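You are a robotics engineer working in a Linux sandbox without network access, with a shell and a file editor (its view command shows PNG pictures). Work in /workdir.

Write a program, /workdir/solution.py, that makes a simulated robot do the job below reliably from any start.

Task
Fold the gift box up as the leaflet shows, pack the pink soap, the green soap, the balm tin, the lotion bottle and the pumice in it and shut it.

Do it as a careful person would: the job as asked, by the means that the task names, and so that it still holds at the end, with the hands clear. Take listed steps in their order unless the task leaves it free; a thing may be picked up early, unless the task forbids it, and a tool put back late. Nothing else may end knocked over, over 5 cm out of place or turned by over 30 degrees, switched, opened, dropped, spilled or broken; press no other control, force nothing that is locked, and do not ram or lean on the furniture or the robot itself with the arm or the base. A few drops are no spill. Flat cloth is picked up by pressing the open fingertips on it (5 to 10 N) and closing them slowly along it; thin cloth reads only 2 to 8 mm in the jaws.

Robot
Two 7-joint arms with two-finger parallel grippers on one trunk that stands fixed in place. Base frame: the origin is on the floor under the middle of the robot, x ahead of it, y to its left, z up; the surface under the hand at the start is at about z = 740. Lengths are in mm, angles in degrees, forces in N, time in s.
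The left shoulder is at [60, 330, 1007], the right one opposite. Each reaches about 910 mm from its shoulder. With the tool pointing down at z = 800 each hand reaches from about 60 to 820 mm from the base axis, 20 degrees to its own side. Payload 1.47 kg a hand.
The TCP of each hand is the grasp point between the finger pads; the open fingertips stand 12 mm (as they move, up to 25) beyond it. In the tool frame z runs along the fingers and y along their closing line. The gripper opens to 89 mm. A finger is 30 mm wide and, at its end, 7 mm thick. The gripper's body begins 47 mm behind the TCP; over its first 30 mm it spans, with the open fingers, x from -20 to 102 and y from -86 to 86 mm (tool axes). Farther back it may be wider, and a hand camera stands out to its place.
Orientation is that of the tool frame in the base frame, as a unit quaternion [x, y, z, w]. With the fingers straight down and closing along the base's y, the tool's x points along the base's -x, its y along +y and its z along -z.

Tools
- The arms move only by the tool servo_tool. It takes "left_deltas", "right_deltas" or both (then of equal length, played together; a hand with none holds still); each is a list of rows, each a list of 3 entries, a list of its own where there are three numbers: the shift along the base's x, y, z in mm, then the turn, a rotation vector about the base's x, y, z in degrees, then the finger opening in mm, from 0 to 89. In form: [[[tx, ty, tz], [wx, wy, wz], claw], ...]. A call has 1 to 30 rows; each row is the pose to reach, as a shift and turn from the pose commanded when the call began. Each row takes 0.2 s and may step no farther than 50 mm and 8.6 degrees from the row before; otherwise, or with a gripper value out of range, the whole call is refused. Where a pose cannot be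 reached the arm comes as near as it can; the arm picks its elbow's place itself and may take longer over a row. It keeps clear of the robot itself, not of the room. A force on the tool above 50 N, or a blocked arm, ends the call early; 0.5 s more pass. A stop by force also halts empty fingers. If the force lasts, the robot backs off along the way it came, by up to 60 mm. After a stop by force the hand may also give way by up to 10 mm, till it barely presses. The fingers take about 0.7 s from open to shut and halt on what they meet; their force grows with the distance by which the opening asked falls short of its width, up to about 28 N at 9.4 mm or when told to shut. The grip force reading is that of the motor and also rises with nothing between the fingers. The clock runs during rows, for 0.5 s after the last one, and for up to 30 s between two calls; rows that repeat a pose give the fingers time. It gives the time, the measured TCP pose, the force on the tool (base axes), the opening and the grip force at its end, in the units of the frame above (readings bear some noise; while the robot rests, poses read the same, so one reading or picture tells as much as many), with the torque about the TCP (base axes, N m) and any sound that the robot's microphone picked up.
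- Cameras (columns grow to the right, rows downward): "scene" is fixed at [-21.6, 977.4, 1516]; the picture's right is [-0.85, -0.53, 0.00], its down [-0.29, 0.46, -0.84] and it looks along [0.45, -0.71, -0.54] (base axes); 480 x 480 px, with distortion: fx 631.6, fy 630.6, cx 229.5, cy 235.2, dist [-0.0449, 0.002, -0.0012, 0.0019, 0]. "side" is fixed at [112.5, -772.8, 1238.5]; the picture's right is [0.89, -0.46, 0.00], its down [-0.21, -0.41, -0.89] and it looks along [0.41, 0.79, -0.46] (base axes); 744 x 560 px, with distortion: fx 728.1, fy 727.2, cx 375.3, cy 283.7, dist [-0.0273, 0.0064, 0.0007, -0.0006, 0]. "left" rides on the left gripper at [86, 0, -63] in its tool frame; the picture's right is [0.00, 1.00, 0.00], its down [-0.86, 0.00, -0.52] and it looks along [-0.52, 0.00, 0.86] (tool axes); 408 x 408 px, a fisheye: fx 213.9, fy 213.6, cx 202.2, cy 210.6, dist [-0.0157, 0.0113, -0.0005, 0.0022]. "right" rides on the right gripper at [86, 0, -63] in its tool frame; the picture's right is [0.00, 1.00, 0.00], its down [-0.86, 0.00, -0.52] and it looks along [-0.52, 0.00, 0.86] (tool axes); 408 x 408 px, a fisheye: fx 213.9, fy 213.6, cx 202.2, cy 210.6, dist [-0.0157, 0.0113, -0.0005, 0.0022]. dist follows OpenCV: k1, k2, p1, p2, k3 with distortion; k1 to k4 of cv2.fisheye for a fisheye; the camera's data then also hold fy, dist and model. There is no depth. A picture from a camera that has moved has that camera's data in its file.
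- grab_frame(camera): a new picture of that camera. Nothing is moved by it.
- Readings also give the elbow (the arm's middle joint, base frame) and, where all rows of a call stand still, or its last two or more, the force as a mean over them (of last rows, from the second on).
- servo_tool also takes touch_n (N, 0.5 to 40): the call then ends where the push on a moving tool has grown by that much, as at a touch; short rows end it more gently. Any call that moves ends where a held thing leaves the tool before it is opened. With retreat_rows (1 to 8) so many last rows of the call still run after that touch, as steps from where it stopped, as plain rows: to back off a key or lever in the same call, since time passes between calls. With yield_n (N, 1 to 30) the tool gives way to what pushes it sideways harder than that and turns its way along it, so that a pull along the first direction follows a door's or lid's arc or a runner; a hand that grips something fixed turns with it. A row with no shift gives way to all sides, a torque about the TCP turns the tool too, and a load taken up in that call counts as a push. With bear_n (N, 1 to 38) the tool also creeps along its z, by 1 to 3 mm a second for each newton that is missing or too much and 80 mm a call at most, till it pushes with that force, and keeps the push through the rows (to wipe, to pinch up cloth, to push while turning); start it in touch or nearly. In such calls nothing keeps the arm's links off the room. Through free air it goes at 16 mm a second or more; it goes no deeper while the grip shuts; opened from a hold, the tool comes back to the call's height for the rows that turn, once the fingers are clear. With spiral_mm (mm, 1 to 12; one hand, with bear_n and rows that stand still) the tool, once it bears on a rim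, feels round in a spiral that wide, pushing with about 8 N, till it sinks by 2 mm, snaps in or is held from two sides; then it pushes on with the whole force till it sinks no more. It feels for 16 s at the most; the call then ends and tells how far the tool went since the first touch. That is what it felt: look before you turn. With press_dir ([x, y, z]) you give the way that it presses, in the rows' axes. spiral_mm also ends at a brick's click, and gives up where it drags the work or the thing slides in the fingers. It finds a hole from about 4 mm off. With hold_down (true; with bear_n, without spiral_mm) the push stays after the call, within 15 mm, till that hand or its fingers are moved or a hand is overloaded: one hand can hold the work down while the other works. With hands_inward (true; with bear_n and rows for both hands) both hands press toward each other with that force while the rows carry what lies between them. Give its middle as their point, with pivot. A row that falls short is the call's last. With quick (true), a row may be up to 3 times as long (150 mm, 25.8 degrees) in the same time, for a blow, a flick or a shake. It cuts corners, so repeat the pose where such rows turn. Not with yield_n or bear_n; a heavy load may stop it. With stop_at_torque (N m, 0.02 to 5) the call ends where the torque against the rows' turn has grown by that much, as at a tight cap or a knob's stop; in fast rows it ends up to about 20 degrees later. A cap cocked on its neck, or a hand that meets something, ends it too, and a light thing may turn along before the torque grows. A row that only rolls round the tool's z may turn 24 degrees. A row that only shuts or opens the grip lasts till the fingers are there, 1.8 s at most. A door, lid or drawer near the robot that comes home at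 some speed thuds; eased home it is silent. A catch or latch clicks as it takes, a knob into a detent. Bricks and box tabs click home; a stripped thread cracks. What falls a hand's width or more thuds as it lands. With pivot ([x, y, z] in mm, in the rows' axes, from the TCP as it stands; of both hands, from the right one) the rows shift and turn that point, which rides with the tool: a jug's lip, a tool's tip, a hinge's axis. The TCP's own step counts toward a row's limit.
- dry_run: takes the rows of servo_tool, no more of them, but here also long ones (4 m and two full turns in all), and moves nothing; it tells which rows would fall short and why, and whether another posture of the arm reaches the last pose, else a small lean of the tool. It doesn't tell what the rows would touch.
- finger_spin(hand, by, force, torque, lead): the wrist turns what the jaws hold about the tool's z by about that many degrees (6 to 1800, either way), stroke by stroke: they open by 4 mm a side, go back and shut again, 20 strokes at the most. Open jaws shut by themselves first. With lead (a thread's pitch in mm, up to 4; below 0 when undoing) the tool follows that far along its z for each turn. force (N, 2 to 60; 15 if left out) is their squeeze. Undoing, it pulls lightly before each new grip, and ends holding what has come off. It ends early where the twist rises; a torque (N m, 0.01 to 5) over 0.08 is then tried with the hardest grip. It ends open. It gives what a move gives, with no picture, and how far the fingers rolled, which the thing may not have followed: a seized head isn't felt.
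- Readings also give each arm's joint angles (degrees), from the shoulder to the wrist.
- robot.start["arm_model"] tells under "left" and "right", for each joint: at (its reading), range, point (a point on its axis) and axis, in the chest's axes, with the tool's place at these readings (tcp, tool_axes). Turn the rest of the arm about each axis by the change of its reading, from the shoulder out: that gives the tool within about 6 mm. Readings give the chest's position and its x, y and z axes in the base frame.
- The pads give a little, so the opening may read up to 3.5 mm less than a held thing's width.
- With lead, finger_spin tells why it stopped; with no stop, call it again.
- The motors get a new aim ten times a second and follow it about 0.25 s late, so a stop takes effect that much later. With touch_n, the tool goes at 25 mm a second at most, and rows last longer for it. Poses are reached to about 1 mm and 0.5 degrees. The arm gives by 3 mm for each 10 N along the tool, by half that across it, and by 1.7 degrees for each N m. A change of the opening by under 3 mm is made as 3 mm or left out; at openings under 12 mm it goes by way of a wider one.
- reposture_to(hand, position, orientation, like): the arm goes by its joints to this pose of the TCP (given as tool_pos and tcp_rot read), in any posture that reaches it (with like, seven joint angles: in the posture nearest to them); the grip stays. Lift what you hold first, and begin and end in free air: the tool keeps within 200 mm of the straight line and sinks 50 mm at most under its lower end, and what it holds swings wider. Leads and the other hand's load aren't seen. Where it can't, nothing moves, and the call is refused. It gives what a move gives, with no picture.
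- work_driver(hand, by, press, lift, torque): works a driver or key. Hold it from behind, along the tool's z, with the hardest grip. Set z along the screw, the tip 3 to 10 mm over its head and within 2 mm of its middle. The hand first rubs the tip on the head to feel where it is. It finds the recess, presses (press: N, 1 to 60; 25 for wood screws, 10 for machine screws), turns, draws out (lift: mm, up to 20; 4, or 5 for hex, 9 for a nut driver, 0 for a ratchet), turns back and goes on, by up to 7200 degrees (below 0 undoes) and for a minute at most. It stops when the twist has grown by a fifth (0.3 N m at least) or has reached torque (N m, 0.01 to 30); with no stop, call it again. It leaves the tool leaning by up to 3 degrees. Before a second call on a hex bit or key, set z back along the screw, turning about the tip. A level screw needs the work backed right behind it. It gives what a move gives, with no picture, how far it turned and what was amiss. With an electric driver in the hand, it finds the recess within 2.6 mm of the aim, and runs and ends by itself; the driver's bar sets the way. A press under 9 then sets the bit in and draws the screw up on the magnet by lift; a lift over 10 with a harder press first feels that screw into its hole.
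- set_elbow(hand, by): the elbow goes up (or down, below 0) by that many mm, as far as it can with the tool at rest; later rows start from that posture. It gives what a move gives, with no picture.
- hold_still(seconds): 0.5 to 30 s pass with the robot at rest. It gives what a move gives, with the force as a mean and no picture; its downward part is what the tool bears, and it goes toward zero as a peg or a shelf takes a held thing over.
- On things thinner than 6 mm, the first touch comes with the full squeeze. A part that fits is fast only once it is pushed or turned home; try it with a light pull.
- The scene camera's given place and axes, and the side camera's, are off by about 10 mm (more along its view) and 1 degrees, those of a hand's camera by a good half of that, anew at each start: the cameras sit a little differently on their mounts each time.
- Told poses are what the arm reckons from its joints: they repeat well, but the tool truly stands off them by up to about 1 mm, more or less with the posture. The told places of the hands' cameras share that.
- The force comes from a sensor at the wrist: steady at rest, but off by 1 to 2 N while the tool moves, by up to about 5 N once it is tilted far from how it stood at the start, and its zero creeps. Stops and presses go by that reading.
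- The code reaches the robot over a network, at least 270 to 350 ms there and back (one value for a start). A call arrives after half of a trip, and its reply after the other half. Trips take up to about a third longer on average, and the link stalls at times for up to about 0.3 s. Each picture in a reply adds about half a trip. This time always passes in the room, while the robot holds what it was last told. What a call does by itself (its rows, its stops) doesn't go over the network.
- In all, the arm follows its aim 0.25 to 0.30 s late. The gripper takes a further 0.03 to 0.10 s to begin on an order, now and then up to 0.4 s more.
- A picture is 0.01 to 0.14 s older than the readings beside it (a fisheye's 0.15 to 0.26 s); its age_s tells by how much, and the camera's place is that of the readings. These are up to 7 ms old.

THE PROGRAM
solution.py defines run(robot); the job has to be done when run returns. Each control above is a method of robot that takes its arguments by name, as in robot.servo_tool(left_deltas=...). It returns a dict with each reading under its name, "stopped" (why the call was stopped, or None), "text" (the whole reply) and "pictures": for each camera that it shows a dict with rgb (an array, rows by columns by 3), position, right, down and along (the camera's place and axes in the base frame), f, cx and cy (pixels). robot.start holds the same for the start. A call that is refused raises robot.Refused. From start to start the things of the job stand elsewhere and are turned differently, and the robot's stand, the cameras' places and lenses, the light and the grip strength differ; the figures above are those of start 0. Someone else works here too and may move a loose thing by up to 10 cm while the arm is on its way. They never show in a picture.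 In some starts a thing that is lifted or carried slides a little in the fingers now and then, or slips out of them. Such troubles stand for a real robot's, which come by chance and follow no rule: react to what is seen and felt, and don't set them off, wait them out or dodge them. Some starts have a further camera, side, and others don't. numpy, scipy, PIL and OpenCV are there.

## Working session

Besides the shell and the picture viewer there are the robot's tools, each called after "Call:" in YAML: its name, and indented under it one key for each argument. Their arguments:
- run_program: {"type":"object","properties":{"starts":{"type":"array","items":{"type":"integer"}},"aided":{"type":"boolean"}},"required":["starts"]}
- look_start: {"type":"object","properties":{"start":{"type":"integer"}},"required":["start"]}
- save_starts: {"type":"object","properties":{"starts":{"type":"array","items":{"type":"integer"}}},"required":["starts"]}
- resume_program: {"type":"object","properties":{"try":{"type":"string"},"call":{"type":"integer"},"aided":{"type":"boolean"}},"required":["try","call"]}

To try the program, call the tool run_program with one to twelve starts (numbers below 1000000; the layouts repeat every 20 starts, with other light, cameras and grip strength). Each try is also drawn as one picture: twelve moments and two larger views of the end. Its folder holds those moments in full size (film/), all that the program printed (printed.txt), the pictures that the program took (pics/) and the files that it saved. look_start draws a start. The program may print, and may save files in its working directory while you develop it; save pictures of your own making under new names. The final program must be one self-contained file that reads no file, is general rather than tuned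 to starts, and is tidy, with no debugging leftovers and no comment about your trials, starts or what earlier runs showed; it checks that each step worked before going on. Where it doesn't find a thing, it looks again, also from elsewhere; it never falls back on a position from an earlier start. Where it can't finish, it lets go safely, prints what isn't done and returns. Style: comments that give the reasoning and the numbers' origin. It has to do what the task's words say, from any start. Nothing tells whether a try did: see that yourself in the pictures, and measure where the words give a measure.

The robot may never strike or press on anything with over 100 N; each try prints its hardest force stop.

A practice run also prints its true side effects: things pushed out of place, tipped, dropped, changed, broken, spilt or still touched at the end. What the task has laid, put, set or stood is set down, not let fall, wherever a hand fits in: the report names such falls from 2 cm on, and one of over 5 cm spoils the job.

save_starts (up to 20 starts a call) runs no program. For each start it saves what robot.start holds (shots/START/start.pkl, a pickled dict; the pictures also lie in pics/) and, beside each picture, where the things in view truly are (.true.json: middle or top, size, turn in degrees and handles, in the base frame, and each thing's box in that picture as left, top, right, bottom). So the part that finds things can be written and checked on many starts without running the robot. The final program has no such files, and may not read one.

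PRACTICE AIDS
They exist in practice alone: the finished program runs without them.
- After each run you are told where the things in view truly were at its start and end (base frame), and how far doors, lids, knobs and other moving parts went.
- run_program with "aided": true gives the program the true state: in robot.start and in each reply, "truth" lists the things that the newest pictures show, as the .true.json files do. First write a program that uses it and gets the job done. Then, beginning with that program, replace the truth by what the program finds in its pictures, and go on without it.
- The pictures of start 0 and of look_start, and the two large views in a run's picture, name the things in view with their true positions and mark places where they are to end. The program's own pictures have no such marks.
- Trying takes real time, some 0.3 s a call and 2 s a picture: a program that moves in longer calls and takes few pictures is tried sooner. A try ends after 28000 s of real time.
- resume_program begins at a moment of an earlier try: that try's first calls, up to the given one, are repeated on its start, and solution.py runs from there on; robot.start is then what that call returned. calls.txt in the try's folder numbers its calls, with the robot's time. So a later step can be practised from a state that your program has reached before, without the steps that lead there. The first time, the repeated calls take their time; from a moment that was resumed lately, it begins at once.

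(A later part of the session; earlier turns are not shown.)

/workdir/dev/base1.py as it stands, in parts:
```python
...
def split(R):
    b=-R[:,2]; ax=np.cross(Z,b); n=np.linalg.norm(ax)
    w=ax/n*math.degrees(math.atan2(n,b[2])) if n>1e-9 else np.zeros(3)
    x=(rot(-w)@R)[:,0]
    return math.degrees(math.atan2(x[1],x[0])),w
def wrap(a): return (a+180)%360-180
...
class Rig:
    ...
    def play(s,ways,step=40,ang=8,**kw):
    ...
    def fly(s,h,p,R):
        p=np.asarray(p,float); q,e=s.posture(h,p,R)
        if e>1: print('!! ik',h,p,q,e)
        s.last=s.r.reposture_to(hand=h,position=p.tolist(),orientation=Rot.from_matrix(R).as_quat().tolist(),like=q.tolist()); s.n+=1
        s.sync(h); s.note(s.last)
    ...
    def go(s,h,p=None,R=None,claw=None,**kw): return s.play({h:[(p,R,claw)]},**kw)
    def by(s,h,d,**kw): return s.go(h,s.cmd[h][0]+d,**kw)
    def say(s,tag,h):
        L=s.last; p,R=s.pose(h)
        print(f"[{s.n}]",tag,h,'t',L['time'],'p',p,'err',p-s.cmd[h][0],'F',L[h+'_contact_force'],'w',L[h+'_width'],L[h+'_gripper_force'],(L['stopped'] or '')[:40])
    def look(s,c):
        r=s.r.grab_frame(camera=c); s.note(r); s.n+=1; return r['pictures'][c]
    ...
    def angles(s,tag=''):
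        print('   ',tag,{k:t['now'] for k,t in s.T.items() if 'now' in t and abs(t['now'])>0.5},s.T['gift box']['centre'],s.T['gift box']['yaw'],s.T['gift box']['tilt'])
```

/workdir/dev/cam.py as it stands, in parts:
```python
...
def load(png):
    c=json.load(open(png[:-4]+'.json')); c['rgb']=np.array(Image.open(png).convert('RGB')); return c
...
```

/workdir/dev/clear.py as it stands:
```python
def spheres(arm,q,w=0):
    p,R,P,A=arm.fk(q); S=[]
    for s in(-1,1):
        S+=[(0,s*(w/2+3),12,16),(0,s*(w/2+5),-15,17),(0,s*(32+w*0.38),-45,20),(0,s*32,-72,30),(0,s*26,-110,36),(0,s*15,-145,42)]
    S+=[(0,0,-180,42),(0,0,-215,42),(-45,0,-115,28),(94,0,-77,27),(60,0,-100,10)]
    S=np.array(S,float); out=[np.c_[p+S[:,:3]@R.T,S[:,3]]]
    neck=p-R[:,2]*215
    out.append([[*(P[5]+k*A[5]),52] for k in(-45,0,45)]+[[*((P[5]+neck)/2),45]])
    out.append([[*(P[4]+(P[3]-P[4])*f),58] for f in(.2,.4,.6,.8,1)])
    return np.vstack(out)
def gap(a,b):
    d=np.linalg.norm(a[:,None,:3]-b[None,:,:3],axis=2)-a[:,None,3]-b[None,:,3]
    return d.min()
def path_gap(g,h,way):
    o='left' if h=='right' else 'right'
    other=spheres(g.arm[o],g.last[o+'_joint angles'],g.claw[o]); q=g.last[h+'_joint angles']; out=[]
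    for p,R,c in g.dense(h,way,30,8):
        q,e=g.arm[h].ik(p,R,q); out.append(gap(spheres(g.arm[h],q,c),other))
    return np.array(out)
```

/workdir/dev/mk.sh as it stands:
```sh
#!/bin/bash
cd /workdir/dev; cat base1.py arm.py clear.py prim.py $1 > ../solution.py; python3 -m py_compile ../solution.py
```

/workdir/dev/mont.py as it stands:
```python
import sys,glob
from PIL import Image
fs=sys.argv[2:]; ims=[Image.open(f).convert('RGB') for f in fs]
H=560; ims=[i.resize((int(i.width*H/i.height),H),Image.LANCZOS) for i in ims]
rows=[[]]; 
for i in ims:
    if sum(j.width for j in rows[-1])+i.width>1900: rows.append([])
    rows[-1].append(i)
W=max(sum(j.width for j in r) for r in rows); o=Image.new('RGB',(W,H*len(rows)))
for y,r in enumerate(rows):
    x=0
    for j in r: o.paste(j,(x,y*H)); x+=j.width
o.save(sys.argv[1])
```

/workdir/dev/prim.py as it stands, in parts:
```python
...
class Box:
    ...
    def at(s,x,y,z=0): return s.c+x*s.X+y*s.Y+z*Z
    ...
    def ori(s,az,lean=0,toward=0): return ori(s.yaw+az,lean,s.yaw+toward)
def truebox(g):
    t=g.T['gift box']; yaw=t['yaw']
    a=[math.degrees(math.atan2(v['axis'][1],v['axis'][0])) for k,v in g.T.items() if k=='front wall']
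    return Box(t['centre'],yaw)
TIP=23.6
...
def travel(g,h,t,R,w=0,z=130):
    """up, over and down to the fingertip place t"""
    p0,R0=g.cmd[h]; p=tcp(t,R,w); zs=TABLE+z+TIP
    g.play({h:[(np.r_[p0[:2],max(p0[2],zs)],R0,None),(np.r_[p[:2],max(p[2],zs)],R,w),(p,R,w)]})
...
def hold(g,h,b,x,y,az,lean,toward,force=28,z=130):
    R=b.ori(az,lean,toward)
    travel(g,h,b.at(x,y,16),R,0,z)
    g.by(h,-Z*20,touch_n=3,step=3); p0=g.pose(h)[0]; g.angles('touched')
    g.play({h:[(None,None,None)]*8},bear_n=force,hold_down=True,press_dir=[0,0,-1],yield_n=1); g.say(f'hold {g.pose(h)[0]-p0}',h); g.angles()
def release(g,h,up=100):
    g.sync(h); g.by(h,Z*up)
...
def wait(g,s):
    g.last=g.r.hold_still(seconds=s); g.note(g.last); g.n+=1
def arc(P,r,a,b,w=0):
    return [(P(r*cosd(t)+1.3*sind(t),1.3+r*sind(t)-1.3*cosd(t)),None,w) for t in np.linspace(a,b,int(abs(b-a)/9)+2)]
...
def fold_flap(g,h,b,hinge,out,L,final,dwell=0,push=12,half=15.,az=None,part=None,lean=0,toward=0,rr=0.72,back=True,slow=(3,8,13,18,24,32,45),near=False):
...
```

View /workdir/m.png

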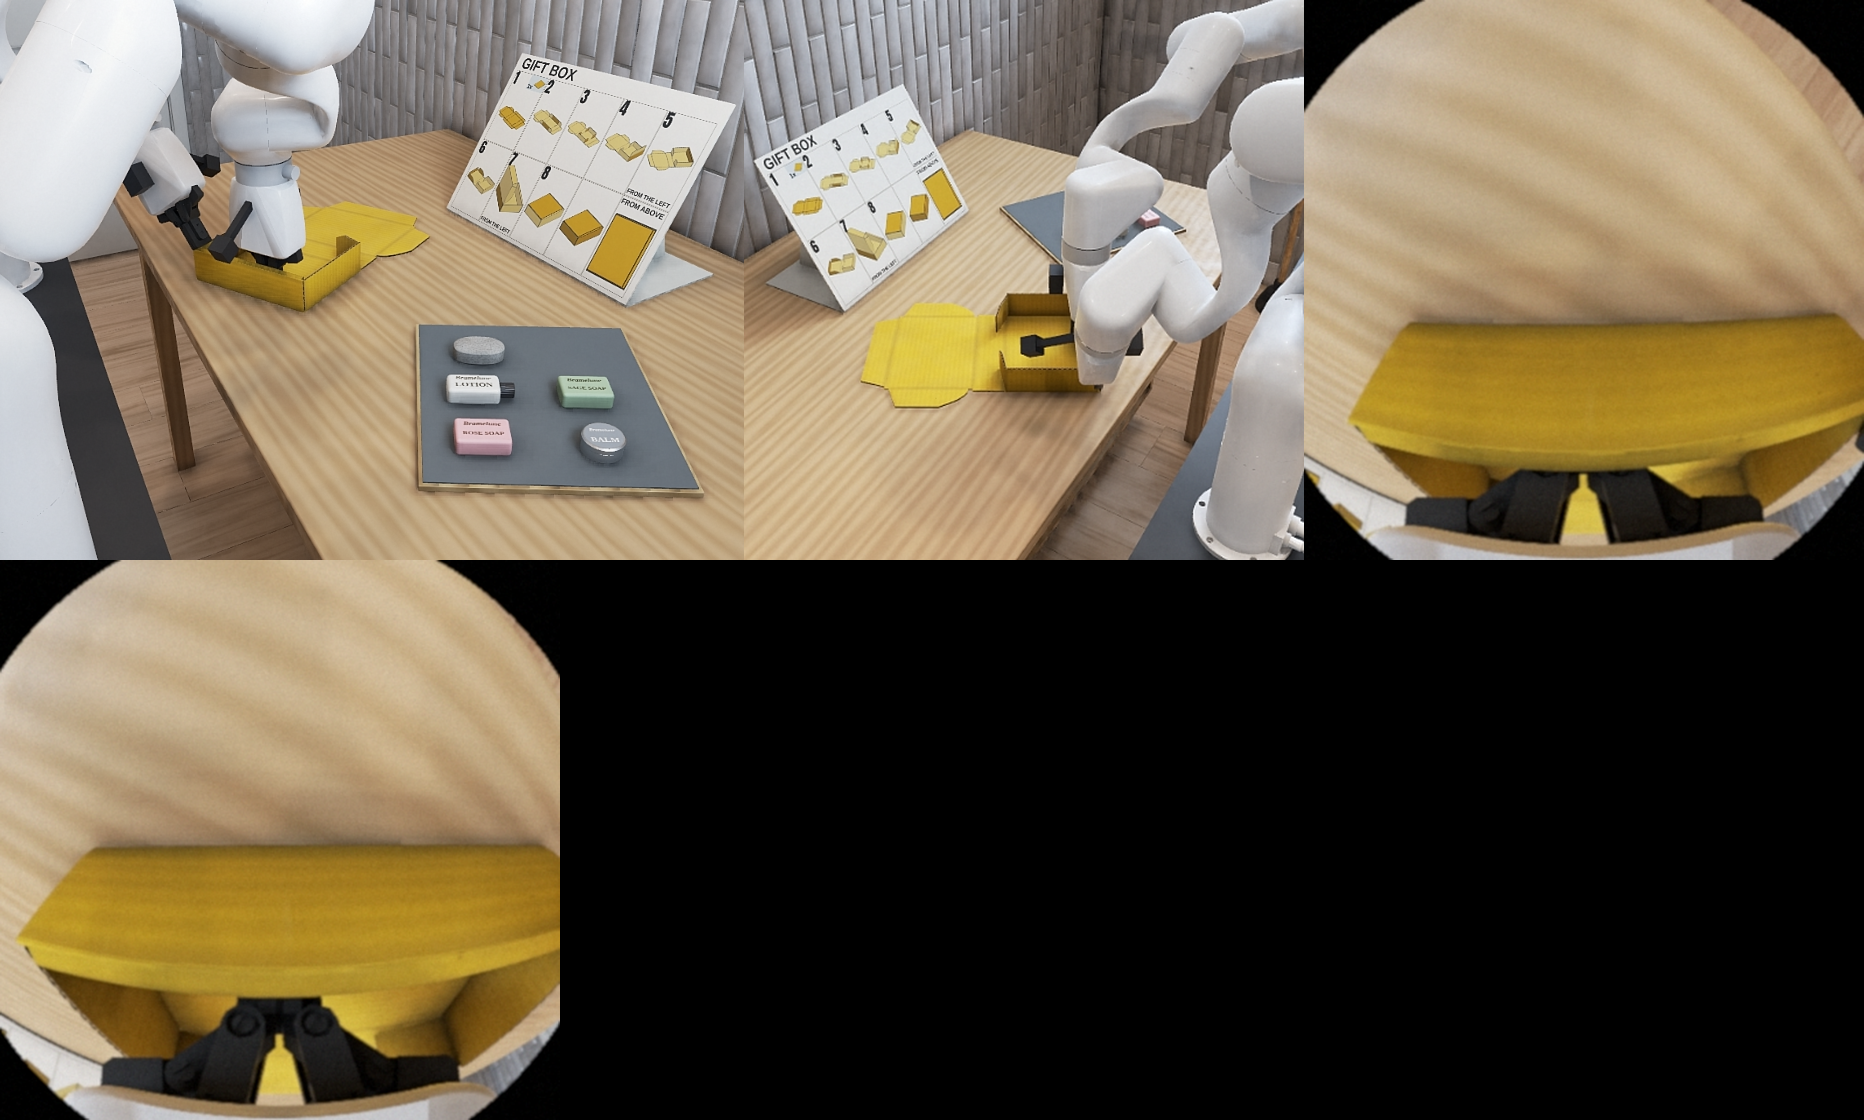

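View /workdir/start0/pics/000_scene.png

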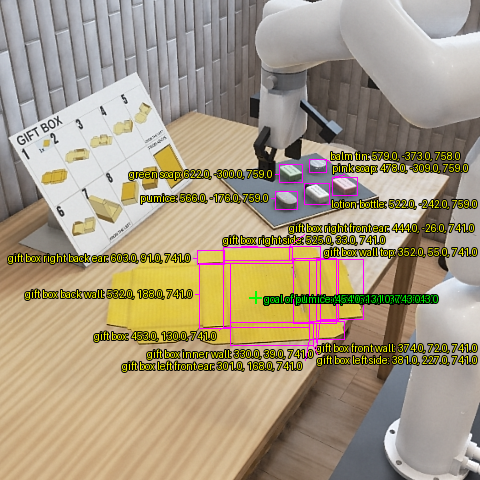

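```bash
cd /workdir; python3 - <<'E'
import json,glob
seen={}
for f in sorted(glob.glob('shots/0/pics/*.true.json')):
    d=json.load(open(f))
    L=d if isinstance(d,list) else d.get('things',d)
    for t in L:
        if t['name'] not in seen: seen[t['name']]=t; print(t)
E
ls runs/002_start0/pics | head -40; cat dev/e4.py | head -60
```

```text
{'name': 'gift box', 'centre': [453.0, 130.0, 741.0], 'size': [193.0, 148.0, 3.0], 'yaw': -54.0, 'tilt': 0, 'foot_top_z': [740.0, 743.0], 'box': [156, 74, 310, 213]}
{'name': 'pink soap', 'centre': [478.0, -309.0, 759.0], 'size': [56.0, 38.0, 20.0], 'yaw': -30.0, 'tilt': 0, 'foot_top_z': [749.0, 769.0], 'box': [5, 161, 25, 194]}
{'name': 'gift box inside', 'top': [454.0, 131.0, 743.0], 'size': [166.0, 111.0], 'yaw': -54.0}
{'name': 'green soap', 'centre': [622.0, -300.0, 759.0], 'size': [56.0, 38.0, 20.0], 'yaw': -30.0, 'tilt': 0, 'foot_top_z': [749.0, 769.0], 'box': [31, 222, 48, 248]}
{'name': 'balm tin', 'centre': [579.0, -373.0, 758.0], 'size': [44.0, 44.0, 19.0], 'yaw': -30.0, 'tilt': 0, 'foot_top_z': [749.0, 768.0], 'box': [6, 210, 22, 229]}
{'name': 'lotion bottle', 'centre': [522.0, -242.0, 759.0], 'size': [74.0, 32.0, 21.0], 'yaw': -30.0, 'tilt': 0, 'foot_top_z': [749.0, 770.0], 'box': [33, 177, 51, 213]}
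{'name': 'pumice', 'centre': [566.0, -176.0, 759.0], 'size': [61.0, 38.0, 20.0], 'yaw': -30.0, 'tilt': 0, 'foot_top_z': [749.0, 769.0], 'box': [62, 200, 82, 230]}
{'name': 'gift box right side', 'centre': [525.0, 33.0, 741.0], 'moves': 'turns', 'axis': [-0.8, -0.59, 0.0], 'pivot': [510.0, 52.0, 741.0], 'now': 0.0, 'shut_open': [90.0, 0.0], 'box': [136, 149, 211, 226]}
{'name': 'gift box front wall', 'centre': [374.0, 72.0, 741.0], 'moves': 'turns', 'axis': [-0.59, 0.8, 0.0], 'pivot': [393.0, 86.0, 741.0], 'now': -0.0, 'shut_open': [90.0, 0.0], 'box': [135, 50, 270, 149]}
{'name': 'gift box right front ear', 'centre': [444.0, -26.0, 741.0], 'handles': [[423.0, -36.0, 741.0]], 'moves': 'turns', 'axis': [-0.59, 0.8, 0.0], 'pivot': [468.0, -9.0, 741.0], 'now': -0.0, 'shut_open': [90.0, 0.0], 'box': [115, 121, 158, 167]}
{'name': 'gift box wall top', 'centre': [352.0, 55.0, 741.0], 'moves': 'turns', 'axis': [-0.59, 0.8, 0.0], 'pivot': [355.0, 58.0, 741.0], 'now': -0.0, 'shut_open': [90.0, 0.0], 'box': [136, 46, 248, 123]}
{'name': 'gift box inner wall', 'centre': [330.0, 39.0, 741.0], 'handles': [[318.0, 30.0, 741.0]], 'moves': 'turns', 'axis': [-0.59, 0.8, 0.0], 'pivot': [349.0, 53.0, 741.0], 'now': -0.0, 'shut_open': [90.0, 0.0], 'box': [115, 24, 245, 122]}
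{'name': 'gift box back wall', 'centre': [532.0, 188.0, 741.0], 'moves': 'turns', 'axis': [0.59, -0.8, 0.0], 'pivot': [512.0, 174.0, 741.0], 'now': -0.0, 'shut_open': [90.0, 0.0], 'box': [212, 151, 318, 231]}
{'name': 'gift box right back ear', 'centre': [603.0, 91.0, 741.0], 'handles': [[617.0, 107.0, 741.0]], 'moves': 'turns', 'axis': [0.59, -0.8, 0.0], 'pivot': [582.0, 75.0, 741.0], 'now': 0.0, 'shut_open': [90.0, 0.0], 'box': [190, 214, 227, 242]}
{'name': 'gift box left side', 'centre': [381.0, 227.0, 741.0], 'moves': 'turns', 'axis': [0.8, 0.59, 0.0], 'pivot': [396.0, 208.0, 741.0], 'now': 0.0, 'shut_open': [90.0, 0.0], 'box': [261, 58, 331, 156]}
{'name': 'gift box left front ear', 'centre': [301.0, 168.0, 741.0], 'handles': [[288.0, 146.0, 741.0]], 'moves': 'turns', 'axis': [-0.59, 0.8, 0.0], 'pivot': [324.0, 186.0, 741.0], 'now': -0.0, 'shut_open': [90.0, 0.0], 'box': [240, 31, 291, 80]}
000_left.json
000_left.png
000_right.json
000_right.png
000_scene.json
000_scene.png
000_side.json
000_side.png
003_left.json
003_left.png
006_left.json
006_left.png
008_left.json
008_left.png
010_left.json
010_left.png
013_left.json
013_left.png
015_left.json
015_left.png
017_left.json
017_left.png
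020_left.json
020_left.png
024_left.json
024_left.png
026_left.json
026_left.png
028_left.json
028_left.png
031_left.json
031_left.png
def run(robot):
    g=Rig(robot); h='left'; b=Box((436,160),-58); part='left side'; L=47.8; half=15
    n=b.dir(180); H=b.at(-96.5,0); F0=0
    def log(tag):
        p,Rm=g.pose(h); t=tip(g,h); F=g.F(h)-F0
        print(f'  {tag:6s} r {(t-H)@n-half:5.1f} z {t[2]-TABLE:5.2f} Fn {F@n:5.1f} Fz {F[2]:5.1f} Ft {F@np.cross(Z,n):5.1f} tilt {math.degrees(math.asin(-Rm[:,2]@n)):5.2f} {math.degrees(math.asin(-Rm[:,2]@np.cross(Z,n))):5.2f} ang',g.T.get(part,{}).get('now'),g.T['gift box']['centre'],g.last[h+'_joint angles'],g.last['time'])
    p,R=g.cmd[h]; log('start')
    g.play({h:[(p,R,0)]*3+[(p+n*L*(cosd(t)-1)+Z*L*sind(t),R,0) for t in np.arange(2,42.1,2)]},bear_n=11,press_dir=(-n).tolist()); log('arc')
    g.look('left'); g.look('scene'); log('end')
```

```bash
cd /workdir; python3 - <<'E'
from PIL import Image
import glob
fs=sorted(glob.glob('runs/002_start0/pics/*_left.png'))
print(fs)
E
python3 dev/mont.py m.png runs/002_start0/pics/0{03,06,08,10,13,15}_left.png
```

```text
['runs/002_start0/pics/000_left.png', 'runs/002_start0/pics/003_left.png', 'runs/002_start0/pics/006_left.png', 'runs/002_start0/pics/008_left.png', 'runs/002_start0/pics/010_left.png', 'runs/002_start0/pics/013_left.png', 'runs/002_start0/pics/015_left.png', 'runs/002_start0/pics/017_left.png', 'runs/002_start0/pics/020_left.png', 'runs/002_start0/pics/024_left.png', 'runs/002_start0/pics/026_left.png', 'runs/002_start0/pics/028_left.png', 'runs/002_start0/pics/031_left.png']
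```

View /workdir/m.png

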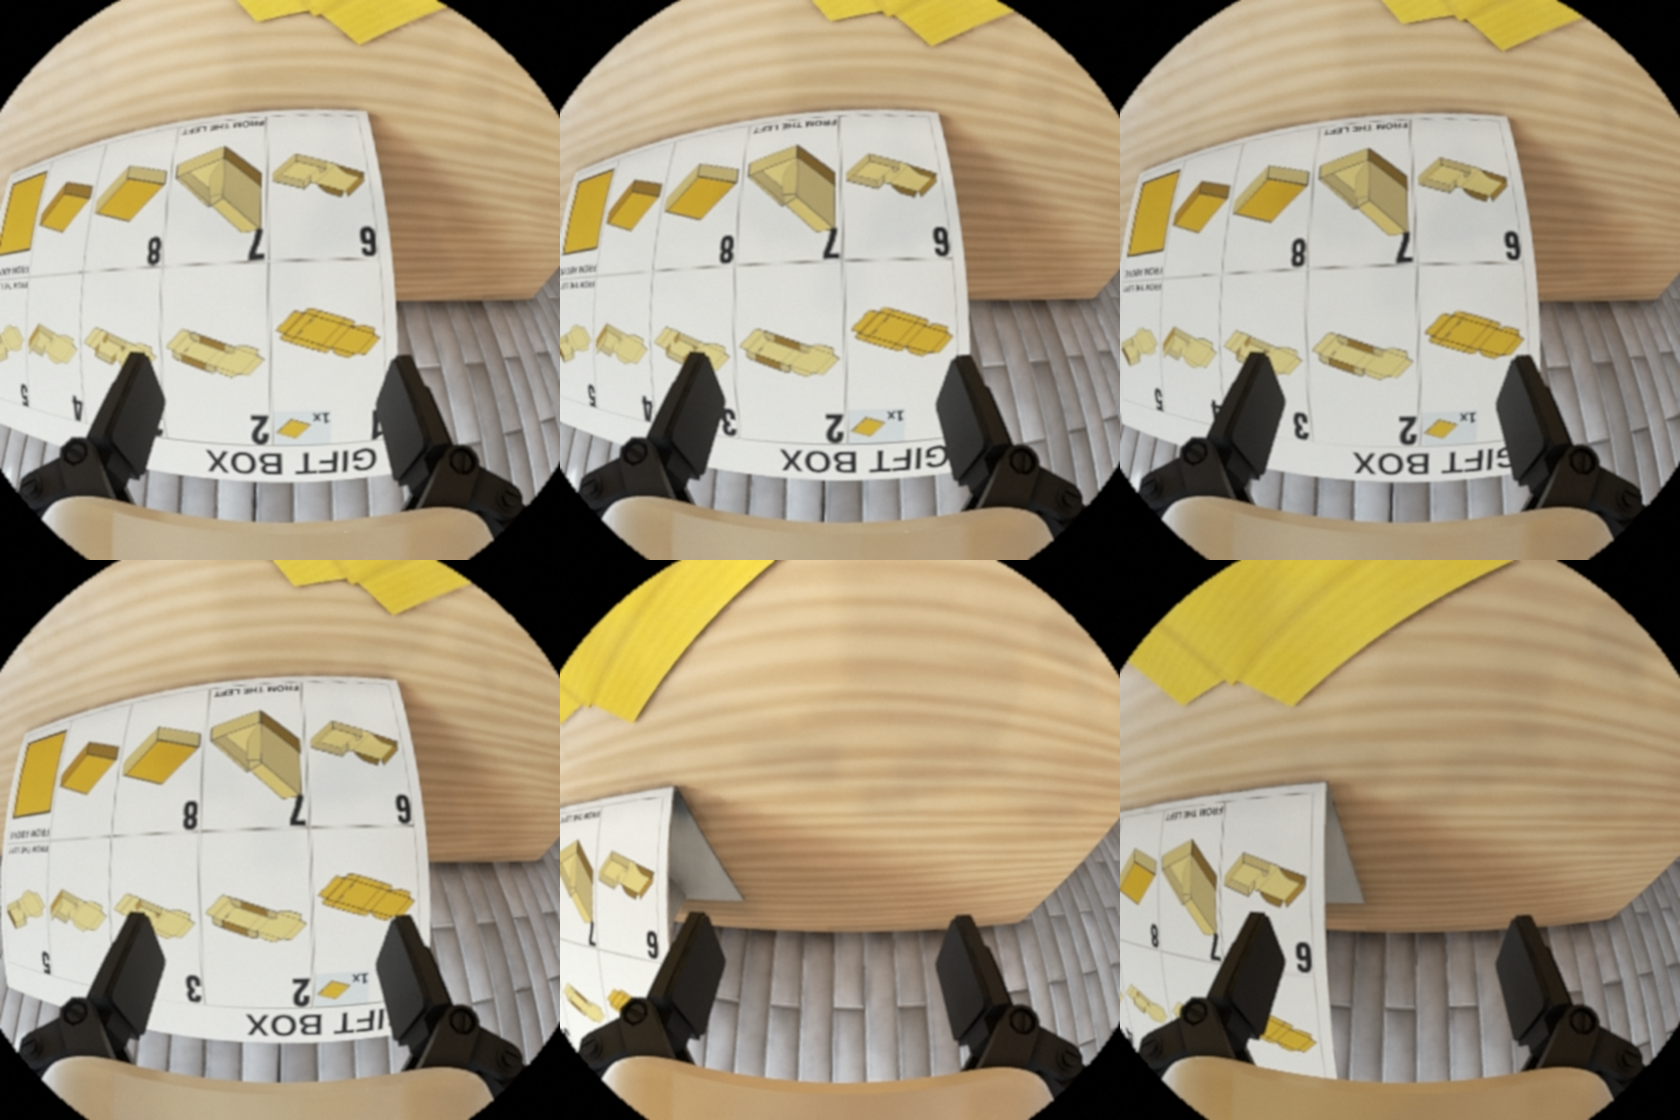

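```bash
cd /workdir; cat >> dev/prim.py <<'E'
def drag(g,h,b,goal,x,y,az,z=22):
    R=b.ori(az); d=wrap(goal.yaw-b.yaw)
    travel(g,h,b.at(x,y,z),R,36,z=90)
    p=g.cmd[h][0]
    g.go(h,p,R,0); g.say('pinch',h); g.angles()
    q=goal.at(x,y); q[2]=p[2]+1
    g.go(h,q,goal.ori(az),0,step=15,ang=4); g.say('dragged',h); g.angles()
    g.go(h,None,None,30); g.by(h,Z*70); g.angles()
E
cat > dev/e6.py <<'E'
def run(robot):
    g=Rig(robot); g.look('right'); b=truebox(g)
    g.by('left',Z*100+np.array([60,100,0]))
    g.by('right',Z*90)
    goal=Box((365,170),-90)
    drag(g,'right',b,goal,96.5,0,-90)
    g.look('right'); b=truebox(g); print(b.c,b.yaw)
    g.go('right',[520,-150,900],ori(-90))
    g.fly('left',[560,200,900],ori(90)); g.look('left'); print(g.T.keys())
    for k,t in g.T.items():
        if 'lid' in k or 'wing' in k: print(t)
    hold(g,'left',b,-20,190,180,30,180,force=30)
    g.go('right',b.at(160,205,120),b.ori(0)); g.look('right'); print([t['name'] for t in g.last['truth']])
    P=fold_flap(g,'right',b,(91,205),0,41,130,part='right lid wing,lid,back wall',back=False)
    r=0.72*41
    for a0,a1 in((130,150),(150,160),(160,170)):
        g.play({'right':arc(P,r,a0,a1)},step=5); g.say(f'{a1}','right'); g.angles()
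    wait(g,5)
    g.play({'right':arc(P,r,170,45)}); g.angles('let go')
    g.look('scene'); g.look('side')
E
dev/mk.sh e6.py
```

```text
(no output)
```

Call:
resume_program:
  try: "028_start0"
  call: 114
  aided: true

```text
start 0: the program ran to its end; ended at 366 s after 40 calls; force stops 0; side effects: gift box lid is still touched; picture: runs/029_start0/film.png
truly, at the start (base frame, mm): gift box middle [453.0, 130.0, 741.0], turned -54.0 degrees; pink soap middle [478.0, -309.0, 759.0], turned -30.0 degrees; gift box inside top [454.0, 131.0, 743.0], turned -54.0 degrees; green soap middle [622.0, -300.0, 759.0], turned -30.0 degrees; balm tin middle [579.0, -373.0, 758.0], turned -30.0 degrees; lotion bottle middle [522.0, -242.0, 759.0], turned -30.0 degrees; pumice middle [566.0, -176.0, 759.0], turned -30.0 degrees; gift box right side middle [525.0, 33.0, 741.0], turned to 0.0 degrees (shut 90.0, open 0.0); gift box front wall middle [374.0, 72.0, 741.0], turned to -0.0 degrees (shut 90.0, open 0.0); gift box right front ear middle [444.0, -26.0, 741.0], turned to -0.0 degrees (shut 90.0, open 0.0); gift box wall top middle [352.0, 55.0, 741.0], turned to -0.0 degrees (shut 90.0, open 0.0); gift box inner wall middle [330.0, 39.0, 741.0], turned to -0.0 degrees (shut 90.0, open 0.0); gift box back wall middle [532.0, 188.0, 741.0], turned to -0.0 degrees (shut 90.0, open 0.0); gift box right back ear middle [603.0, 91.0, 741.0], turned to 0.0 degrees (shut 90.0, open 0.0); gift box left side middle [381.0, 227.0, 741.0], turned to 0.0 degrees (shut 90.0, open 0.0); gift box left front ear middle [301.0, 168.0, 741.0], turned to -0.0 degrees (shut 90.0, open 0.0)
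truly, at the end (base frame, mm): gift box middle [368.0, 170.0, 742.0], turned -90.0 degrees; pink soap middle [478.0, -309.0, 759.0], turned -30.0 degrees; gift box inside top [370.0, 171.0, 743.0], turned -90.0 degrees; green soap middle [622.0, -300.0, 759.0], turned -30.0 degrees; balm tin middle [579.0, -373.0, 758.0], turned -30.0 degrees; lotion bottle middle [522.0, -242.0, 759.0], turned -30.0 degrees; pumice middle [566.0, -176.0, 759.0], turned -30.0 degrees; gift box lid middle [560.0, 171.0, 741.0], turned to 0.1 degrees (shut 90.0, open 0.0); gift box right lid wing middle [563.0, 82.0, 759.0], turned to 99.8 degrees (shut 90.0, open 0.0); gift box left lid wing middle [562.0, 281.0, 742.0], turned to 0.3 degrees (shut 90.0, open 0.0); gift box lid flap middle [648.0, 171.0, 741.0], turned to 0.2 degrees (shut 90.0, open 0.0); gift box back wall middle [467.0, 171.0, 741.0], turned to -0.1 degrees (shut 90.0, open 0.0); gift box left back ear middle [444.0, 241.0, 766.0], turned to 79.6 degrees (shut 90.0, open 0.0); gift box right back ear middle [448.0, 100.0, 766.0], turned to 70.5 degrees (shut 90.0, open 0.0); gift box left side middle [368.0, 268.0, 766.0], turned to 88.7 degrees (shut 90.0, open 0.0); gift box right side middle [369.0, 74.0, 766.0], turned to 89.5 degrees (shut 90.0, open 0.0)
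truly, parts that move: gift box right side turns from 90 (shut) to 0 (open) degrees: 0 at the start, 0 to 89.6 on the way, 89.5 at the end; gift box front wall turns from 90 (shut) to 0 (open) degrees: -0 at the start, -0 to 92.8 on the way, 89.5 at the end; gift box right front ear turns from 90 (shut) to 0 (open) degrees: -0 at the start, -0 to 103 on the way, 89.6 at the end; gift box wall top turns from 90 (shut) to 0 (open) degrees: -0 at the start, -0 to 80 on the way, 79.3 at the end; gift box inner wall turns from 90 (shut) to 0 (open) degrees: -0 at the start, -0 to 128.2 on the way, 99.7 at the end; gift box back wall turns from 90 (shut) to 0 (open) degrees: -0 at the start, -0.1 to 0.5 on the way, -0.1 at the end; gift box right back ear turns from 90 (shut) to 0 (open) degrees: 0 at the start, 0 to 70.6 on the way, 70.5 at the end; gift box left side turns from 90 (shut) to 0 (open) degrees: 0 at the start, 0 to 89.3 on the way, 88.7 at the end
, 742.0] 335.0
  [23] more   r  42.4 z  0.30 Fn  12.7 Fz   6.1 Ft  -4.7 ang [0.0, 0.1, -0.1] [368.0, 170.0, 742.0] 336.1
  [24] more   r  41.8 z  0.30 Fn  13.2 Fz   6.4 Ft  -4.7 ang [0.0, 0.1, -0.1] [368.0, 170.0, 742.0] 337.1
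  [25] more   r  41.7 z  0.30 Fn  14.0 Fz   6.2 Ft  -4.1 ang [0.0, 0.1, -0.1] [368.0, 170.0, 742.0] 338.1
  [26] up 3   r  41.7 z  0.30 Fn  12.9 Fz   3.1 Ft  -2.6 ang [0.0, 0.1, -0.1] [368.0, 170.0, 742.0] 339.5
  [27] up 8   r  41.4 z  1.70 Fn  11.2 Fz  -0.3 Ft  -0.9 ang [2.3, 0.1, -0.1] [368.0, 170.0, 742.0] 341.0
  [28] up 13  r  40.9 z  4.91 Fn  11.8 Fz  -1.4 Ft  -0.0 ang [6.7, 0.1, -0.1] [368.0, 170.0, 742.0] 342.4
  [29] up 18  r  40.5 z  8.21 Fn  12.2 Fz  -1.6 Ft   0.8 ang [11.3, 0.1, -0.1] [368.0, 170.0, 742.0] 343.9
  [30] up 24  r  39.4 z 11.31 Fn  12.5 Fz  -1.6 Ft  -0.3 ang [16.3, 0.1, -0.1] [368.0, 170.0, 742.0] 345.3
  [31] up 32  r  36.1 z 19.51 Fn  12.8 Fz   1.3 Ft  -0.3 ang [28.8, 0.1, -0.1] [368.0, 170.0, 742.0] 346.7
  [32] up 45  r  27.1 z 31.10 Fn  12.4 Fz   7.8 Ft  -3.0 ang [50.0, 0.1, -0.1] [368.0, 170.0, 742.0] 348.2
  [33] over   r -14.9 z 24.50 Fn   4.5 Fz   1.3 Ft  -1.4 ang [127.2, 0.1, -0.1] [368.0, 170.0, 742.0] 350.8
[34] 150 right t 352.4 p [572.2  87.9 781.4] err [ 1.2 -2.   0.6] F [0.1, -4.4, 1.8] w 0.0 21.8 
     {'inner wall': 99.7, 'front wall': 89.5, 'wall top': 79.3, 'right front ear': 89.6, 'left front ear': 89.6, 'right side': 89.5, 'left side': 88.7, 'right back ear': 70.5, 'left back ear': 79.6, 'right lid wing': 148.2} [368.0, 170.0, 742.0] -90.0 0
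[35] 160 right t 353.9 p [572.5  90.8 777.7] err [ 1.5 -1.5  1.5] F [-0.3, -3.5, 1.7] w 0.0 22.6 
     {'inner wall': 99.7, 'front wall': 89.5, 'wall top': 79.3, 'right front ear': 89.6, 'left front ear': 89.6, 'right side': 89.5, 'left side': 88.7, 'right back ear': 70.5, 'left back ear': 79.6, 'right lid wing': 157.5} [368.0, 170.0, 742.0] -90.0 0
[36] 170 right t 355.3 p [572.7  93.5 772.9] err [ 1.7 -0.3  1.6] F [1.4, -1.9, 2.4] w 0.0 21.4 
     {'inner wall': 99.7, 'front wall': 89.5, 'wall top': 79.3, 'right front ear': 89.6, 'left front ear': 89.6, 'right side': 89.5, 'left side': 88.7, 'right back ear': 70.5, 'left back ear': 79.6, 'right lid wing': 167.7} [368.0, 170.0, 742.0] -90.0 0
    let go {'inner wall': 99.7, 'front wall': 89.5, 'wall top': 79.3, 'right front ear': 89.6, 'left front ear': 89.6, 'right side': 89.5, 'left side': 88.7, 'right back ear': 70.5, 'left back ear': 79.6, 'right lid wing': 99.8} [368.0, 170.0, 742.0] -90.0 0
```

```bash
cd /workdir; head -40 runs/029_start0/printed.txt | cut -c1-330; tail -3 runs/029_start0/calls.txt
```

```text
[5] pinch right t 300.6 p [491.7  78.8 786.7] err [-0.4  0.6  0.6] F [0.6, -0.3, -0.2] w 2.9 24.7 
     {'inner wall': 99.7, 'front wall': 89.5, 'wall top': 79.3, 'right front ear': 89.6, 'left front ear': 89.6, 'right side': 89.4, 'left side': 88.8, 'right back ear': 70.5, 'left back ear': 79.7} [441.0, 161.0, 742.0] -58.0 0
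[6] dragged right t 303.4 p [364.7  73.6 787.6] err [-0.3  0.1  0.5] F [0.6, -0.8, -0.3] w 2.9 24.5 
     {'inner wall': 99.7, 'front wall': 89.5, 'wall top': 79.3, 'right front ear': 89.6, 'left front ear': 89.6, 'right side': 89.6, 'left side': 88.8, 'right back ear': 70.5, 'left back ear': 79.7} [366.0, 170.0, 742.0] -90.0 0
     {'inner wall': 99.7, 'front wall': 89.5, 'wall top': 79.3, 'right front ear': 89.6, 'left front ear': 89.6, 'right side': 89.6, 'left side': 88.8, 'right back ear': 70.5, 'left back ear': 79.6} [366.0, 171.0, 742.0] -90.0 0
[366. 171. 740.] -90.0
dict_keys(['gift box', 'pink soap', 'inside', 'green soap', 'balm tin', 'lotion bottle', 'pumice', 'inner wall', 'front wall', 'wall top', 'right front ear', 'left front ear', 'right side', 'left side', 'right back ear', 'back wall', 'left back ear', 'right lid wing', 'fittings board', 'left lid wing', 'lid', 'lid flap'])
{'name': 'gift box right lid wing', 'centre': [559.0, 59.0, 742.0], 'handles': [[570.0, 45.0, 742.0]], 'moves': 'turns', 'axis': [-1.0, 0.01, 0.0], 'pivot': [557.0, 77.0, 742.0], 'now': 0.0, 'shut_open': [90.0, 0.0]}
{'name': 'gift box left lid wing', 'centre': [561.0, 279.0, 742.0], 'handles': [[572.0, 293.0, 742.0]], 'moves': 'turns', 'axis': [1.0, -0.01, 0.0], 'pivot': [558.0, 261.0, 742.0], 'now': 0.1, 'shut_open': [90.0, 0.0]}
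{'name': 'gift box lid', 'centre': [557.0, 169.0, 742.0], 'moves': 'turns', 'axis': [-0.01, -1.0, 0.0], 'pivot': [488.0, 170.0, 742.0], 'now': 0.0, 'shut_open': [90.0, 0.0]}
{'name': 'gift box lid flap', 'centre': [646.0, 168.0, 741.0], 'handles': [[658.0, 168.0, 741.0]], 'moves': 'turns', 'axis': [-0.01, -1.0, 0.0], 'pivot': [626.0, 169.0, 741.0], 'now': 0.0, 'shut_open': [90.0, 0.0]}
    touched {'inner wall': 99.7, 'front wall': 89.5, 'wall top': 79.3, 'right front ear': 89.6, 'left front ear': 89.6, 'right side': 89.6, 'left side': 88.8, 'right back ear': 70.5, 'left back ear': 79.6} [366.0, 171.0, 742.0] -90.0 0
[16] hold [ 0.9 -0.3 -0.6] left t 325.4 p [557.1 202.8 770.8] err [0. 0. 0.] F [-3.1, -1.0, 29.7] w 0.0 22.5 
     {'inner wall': 99.7, 'front wall': 89.5, 'wall top': 79.3, 'right front ear': 89.6, 'left front ear': 89.6, 'right side': 89.6, 'left side': 88.8, 'right back ear': 70.5, 'left back ear': 79.6} [367.0, 170.0, 742.0] -90.0 0
['gift box', 'pink soap', 'gift box inside', 'green soap', 'balm tin', 'lotion bottle', 'pumice', 'gift box lid', 'gift box left lid wing', 'gift box lid flap', 'gift box back wall', 'gift box left back ear', 'gift box right lid wing', 'gift box right back ear', 'gift box left side', 'gift box right side']
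  [20] table  r  47.6 z  0.00 Fn  -0.1 Fz   0.1 Ft  -0.5 ang [0.1, 0.1, -0.1] [367.0, 170.0, 742.0] 332.0
  [21] edge   r  42.9 z  0.20 Fn   8.7 Fz   4.9 Ft  -3.5 ang [0.0, 0.1, -0.1] [367.0, 170.0, 742.0] 333.8
  [22] more   r  42.4 z  0.30 Fn  12.0 Fz   6.1 Ft  -5.2 ang [0.0, 0.1, -0.1] [368.0, 170.0, 742.0] 335.0
  [23] more   r  42.4 z  0.30 Fn  12.7 Fz   6.1 Ft  -4.7 ang [0.0, 0.1, -0.1] [368.0, 170.0, 742.0] 336.1
  [24] more   r  41.8 z  0.30 Fn  13.2 Fz   6.4 Ft  -4.7 ang [0.0, 0.1, -0.1] [368.0, 170.0, 742.0] 337.1
  [25] more   r  41.7 z  0.30 Fn  14.0 Fz   6.2 Ft  -4.1 ang [0.0, 0.1, -0.1] [368.0, 170.0, 742.0] 338.1
  [26] up 3   r  41.7 z  0.30 Fn  12.9 Fz   3.1 Ft  -2.6 ang [0.0, 0.1, -0.1] [368.0, 170.0, 742.0] 339.5
  [27] up 8   r  41.4 z  1.70 Fn  11.2 Fz  -0.3 Ft  -0.9 ang [2.3, 0.1, -0.1] [368.0, 170.0, 742.0] 341.0
  [28] up 13  r  40.9 z  4.91 Fn  11.8 Fz  -1.4 Ft  -0.0 ang [6.7, 0.1, -0.1] [368.0, 170.0, 742.0] 342.4
  [29] up 18  r  40.5 z  8.21 Fn  12.2 Fz  -1.6 Ft   0.8 ang [11.3, 0.1, -0.1] [368.0, 170.0, 742.0] 343.9
  [30] up 24  r  39.4 z 11.31 Fn  12.5 Fz  -1.6 Ft  -0.3 ang [16.3, 0.1, -0.1] [368.0, 170.0, 742.0] 345.3
  [31] up 32  r  36.1 z 19.51 Fn  12.8 Fz   1.3 Ft  -0.3 ang [28.8, 0.1, -0.1] [368.0, 170.0, 742.0] 346.7
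  [32] up 45  r  27.1 z 31.10 Fn  12.4 Fz   7.8 Ft  -3.0 ang [50.0, 0.1, -0.1] [368.0, 170.0, 742.0] 348.2
  [33] over   r -14.9 z 24.50 Fn   4.5 Fz   1.3 Ft  -1.4 ang [127.2, 0.1, -0.1] [368.0, 170.0, 742.0] 350.8
[34] 150 right t 352.4 p [572.2  87.9 781.4] err [ 1.2 -2.   0.6] F [0.1, -4.4, 1.8] w 0.0 21.8 
     {'inner wall': 99.7, 'front wall': 89.5, 'wall top': 79.3, 'right front ear': 89.6, 'left front ear': 89.6, 'right side': 89.5, 'left side': 88.7, 'right back ear': 70.5, 'left back ear': 79.6, 'right lid wing': 148.2} [368.0, 170.0, 742.0] -90.0 0
[35] 160 right t 353.9 p [572.5  90.8 777.7] err [ 1.5 -1.5  1.5] F [-0.3, -3.5, 1.7] w 0.0 22.6 
     {'inner wall': 99.7, 'front wall': 89.5, 'wall top': 79.3, 'right front ear': 89.6, 'left front ear': 89.6, 'right side': 89.5, 'left side': 88.7, 'right back ear': 70.5, 'left back ear': 79.6, 'right lid wing': 157.5} [368.0, 170.0, 742.0] -90.0 0
[36] 170 right t 355.3 p [572.7  93.5 772.9] err [ 1.7 -0.3  1.6] F [1.4, -1.9, 2.4] w 0.0 21.4 
     {'inner wall': 99.7, 'front wall': 89.5, 'wall top': 79.3, 'right front ear': 89.6, 'left front ear': 89.6, 'right side': 89.5, 'left side': 88.7, 'right back ear': 70.5, 'left back ear': 79.6, 'right lid wing': 167.7} [368.0, 170.0, 742.0] -90.0 0
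    let go {'inner wall': 99.7, 'front wall': 89.5, 'wall top': 79.3, 'right front ear': 89.6, 'left front ear': 89.6, 'right side': 89.5, 'left side': 88.7, 'right back ear': 70.5, 'left back ear': 79.6, 'right lid wing': 99.8} [368.0, 170.0, 742.0] -90.0 0
152 364.9 s servo_tool
153 365.2 s grab_frame
154 365.7 s grab_frame
```

View /workdir/runs/029_start0/film.png

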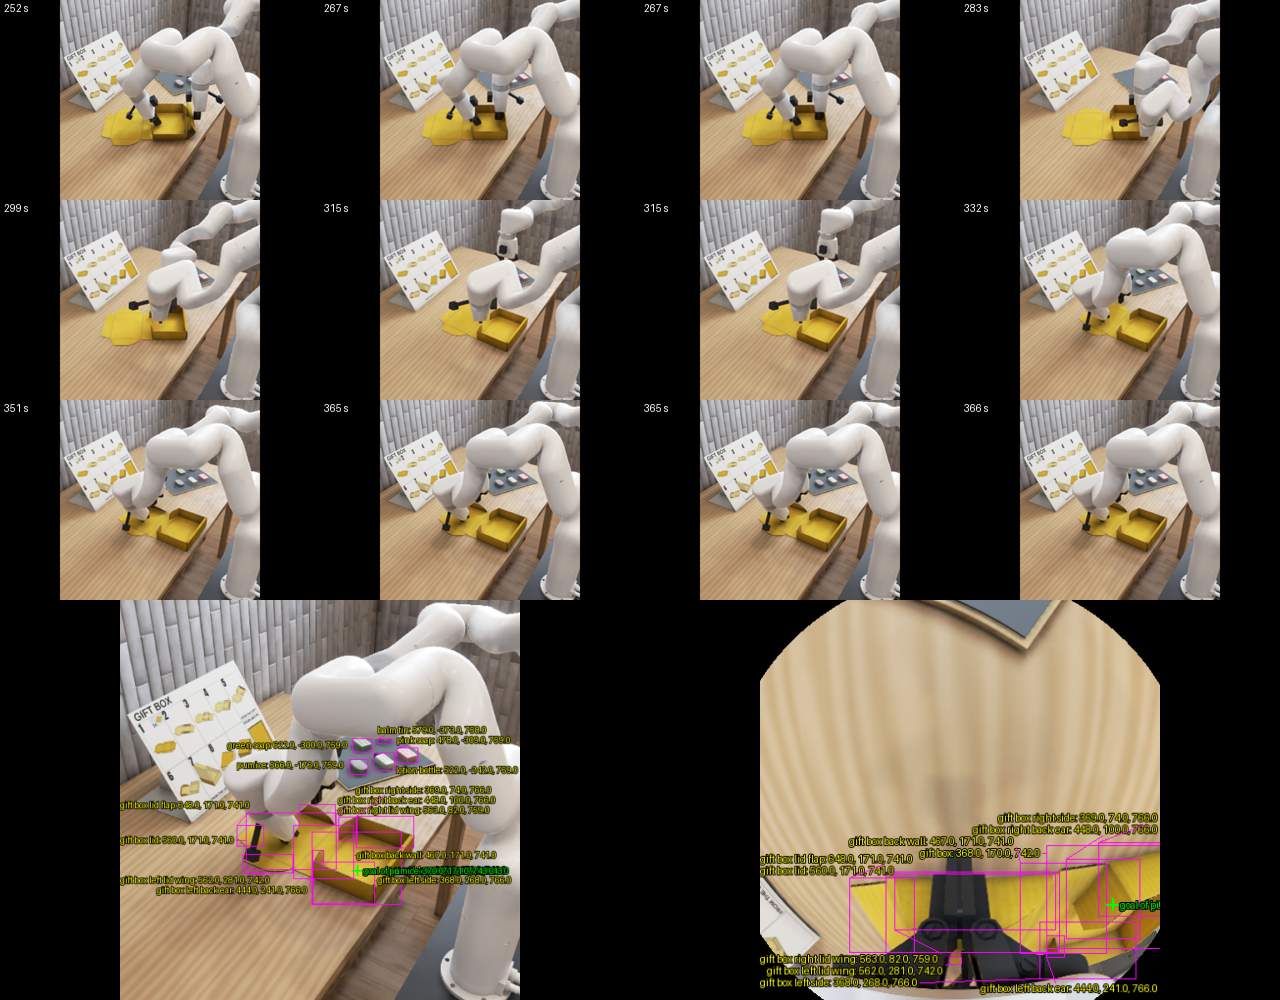

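```bash
cd /workdir; python3 - <<'E'
import re
s=open('dev/prim.py').read()
s=s.replace("""    a=[math.degrees(math.atan2(v['axis'][1],v['axis'][0])) for k,v in g.T.items() if k=='front wall']
""","")
open('dev/prim.py','w').write(s)
s=open('dev/base1.py').read()
s=s.replace("""        print('   ',tag,{k:t['now'] for k,t in s.T.items() if 'now' in t and abs(t['now'])>0.5},""","""        print('   ',tag,' '.join(f"{''.join(w[0] for w in k.split())}={t['now']}" for k,t in s.T.items() if 'now' in t and abs(t['now'])>0.5),""")
open('dev/base1.py','w').write(s)
E
cat > dev/e7.py <<'E'
def run(robot):
    g=Rig(robot); g.look('right'); b=truebox(g)
    g.by('right',Z*120); release(g,'left',60)
    g.go('left',[600,400,900],ori(45))
    hold(g,'right',b,15,195,-60,30,-30,force=36)
    g.go('left',b.at(0,330,130),b.ori(90)); g.look('left'); print([t['name'] for t in g.last['truth']])
    fold_flap(g,'left',b,(0,260.2),90,40,172,dwell=5,push=14,part='lid flap,lid,back wall')
    fold_flap(g,'left',b,(-92,205),180,40,165,dwell=3,push=11,part='left lid wing,lid,back wall')
    g.by('left',Z*120); release(g,'right',120); g.angles()
    g.look('scene'); g.look('side'); g.look('left')
E
dev/mk.sh e7.py
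```

```text
(no output)
```

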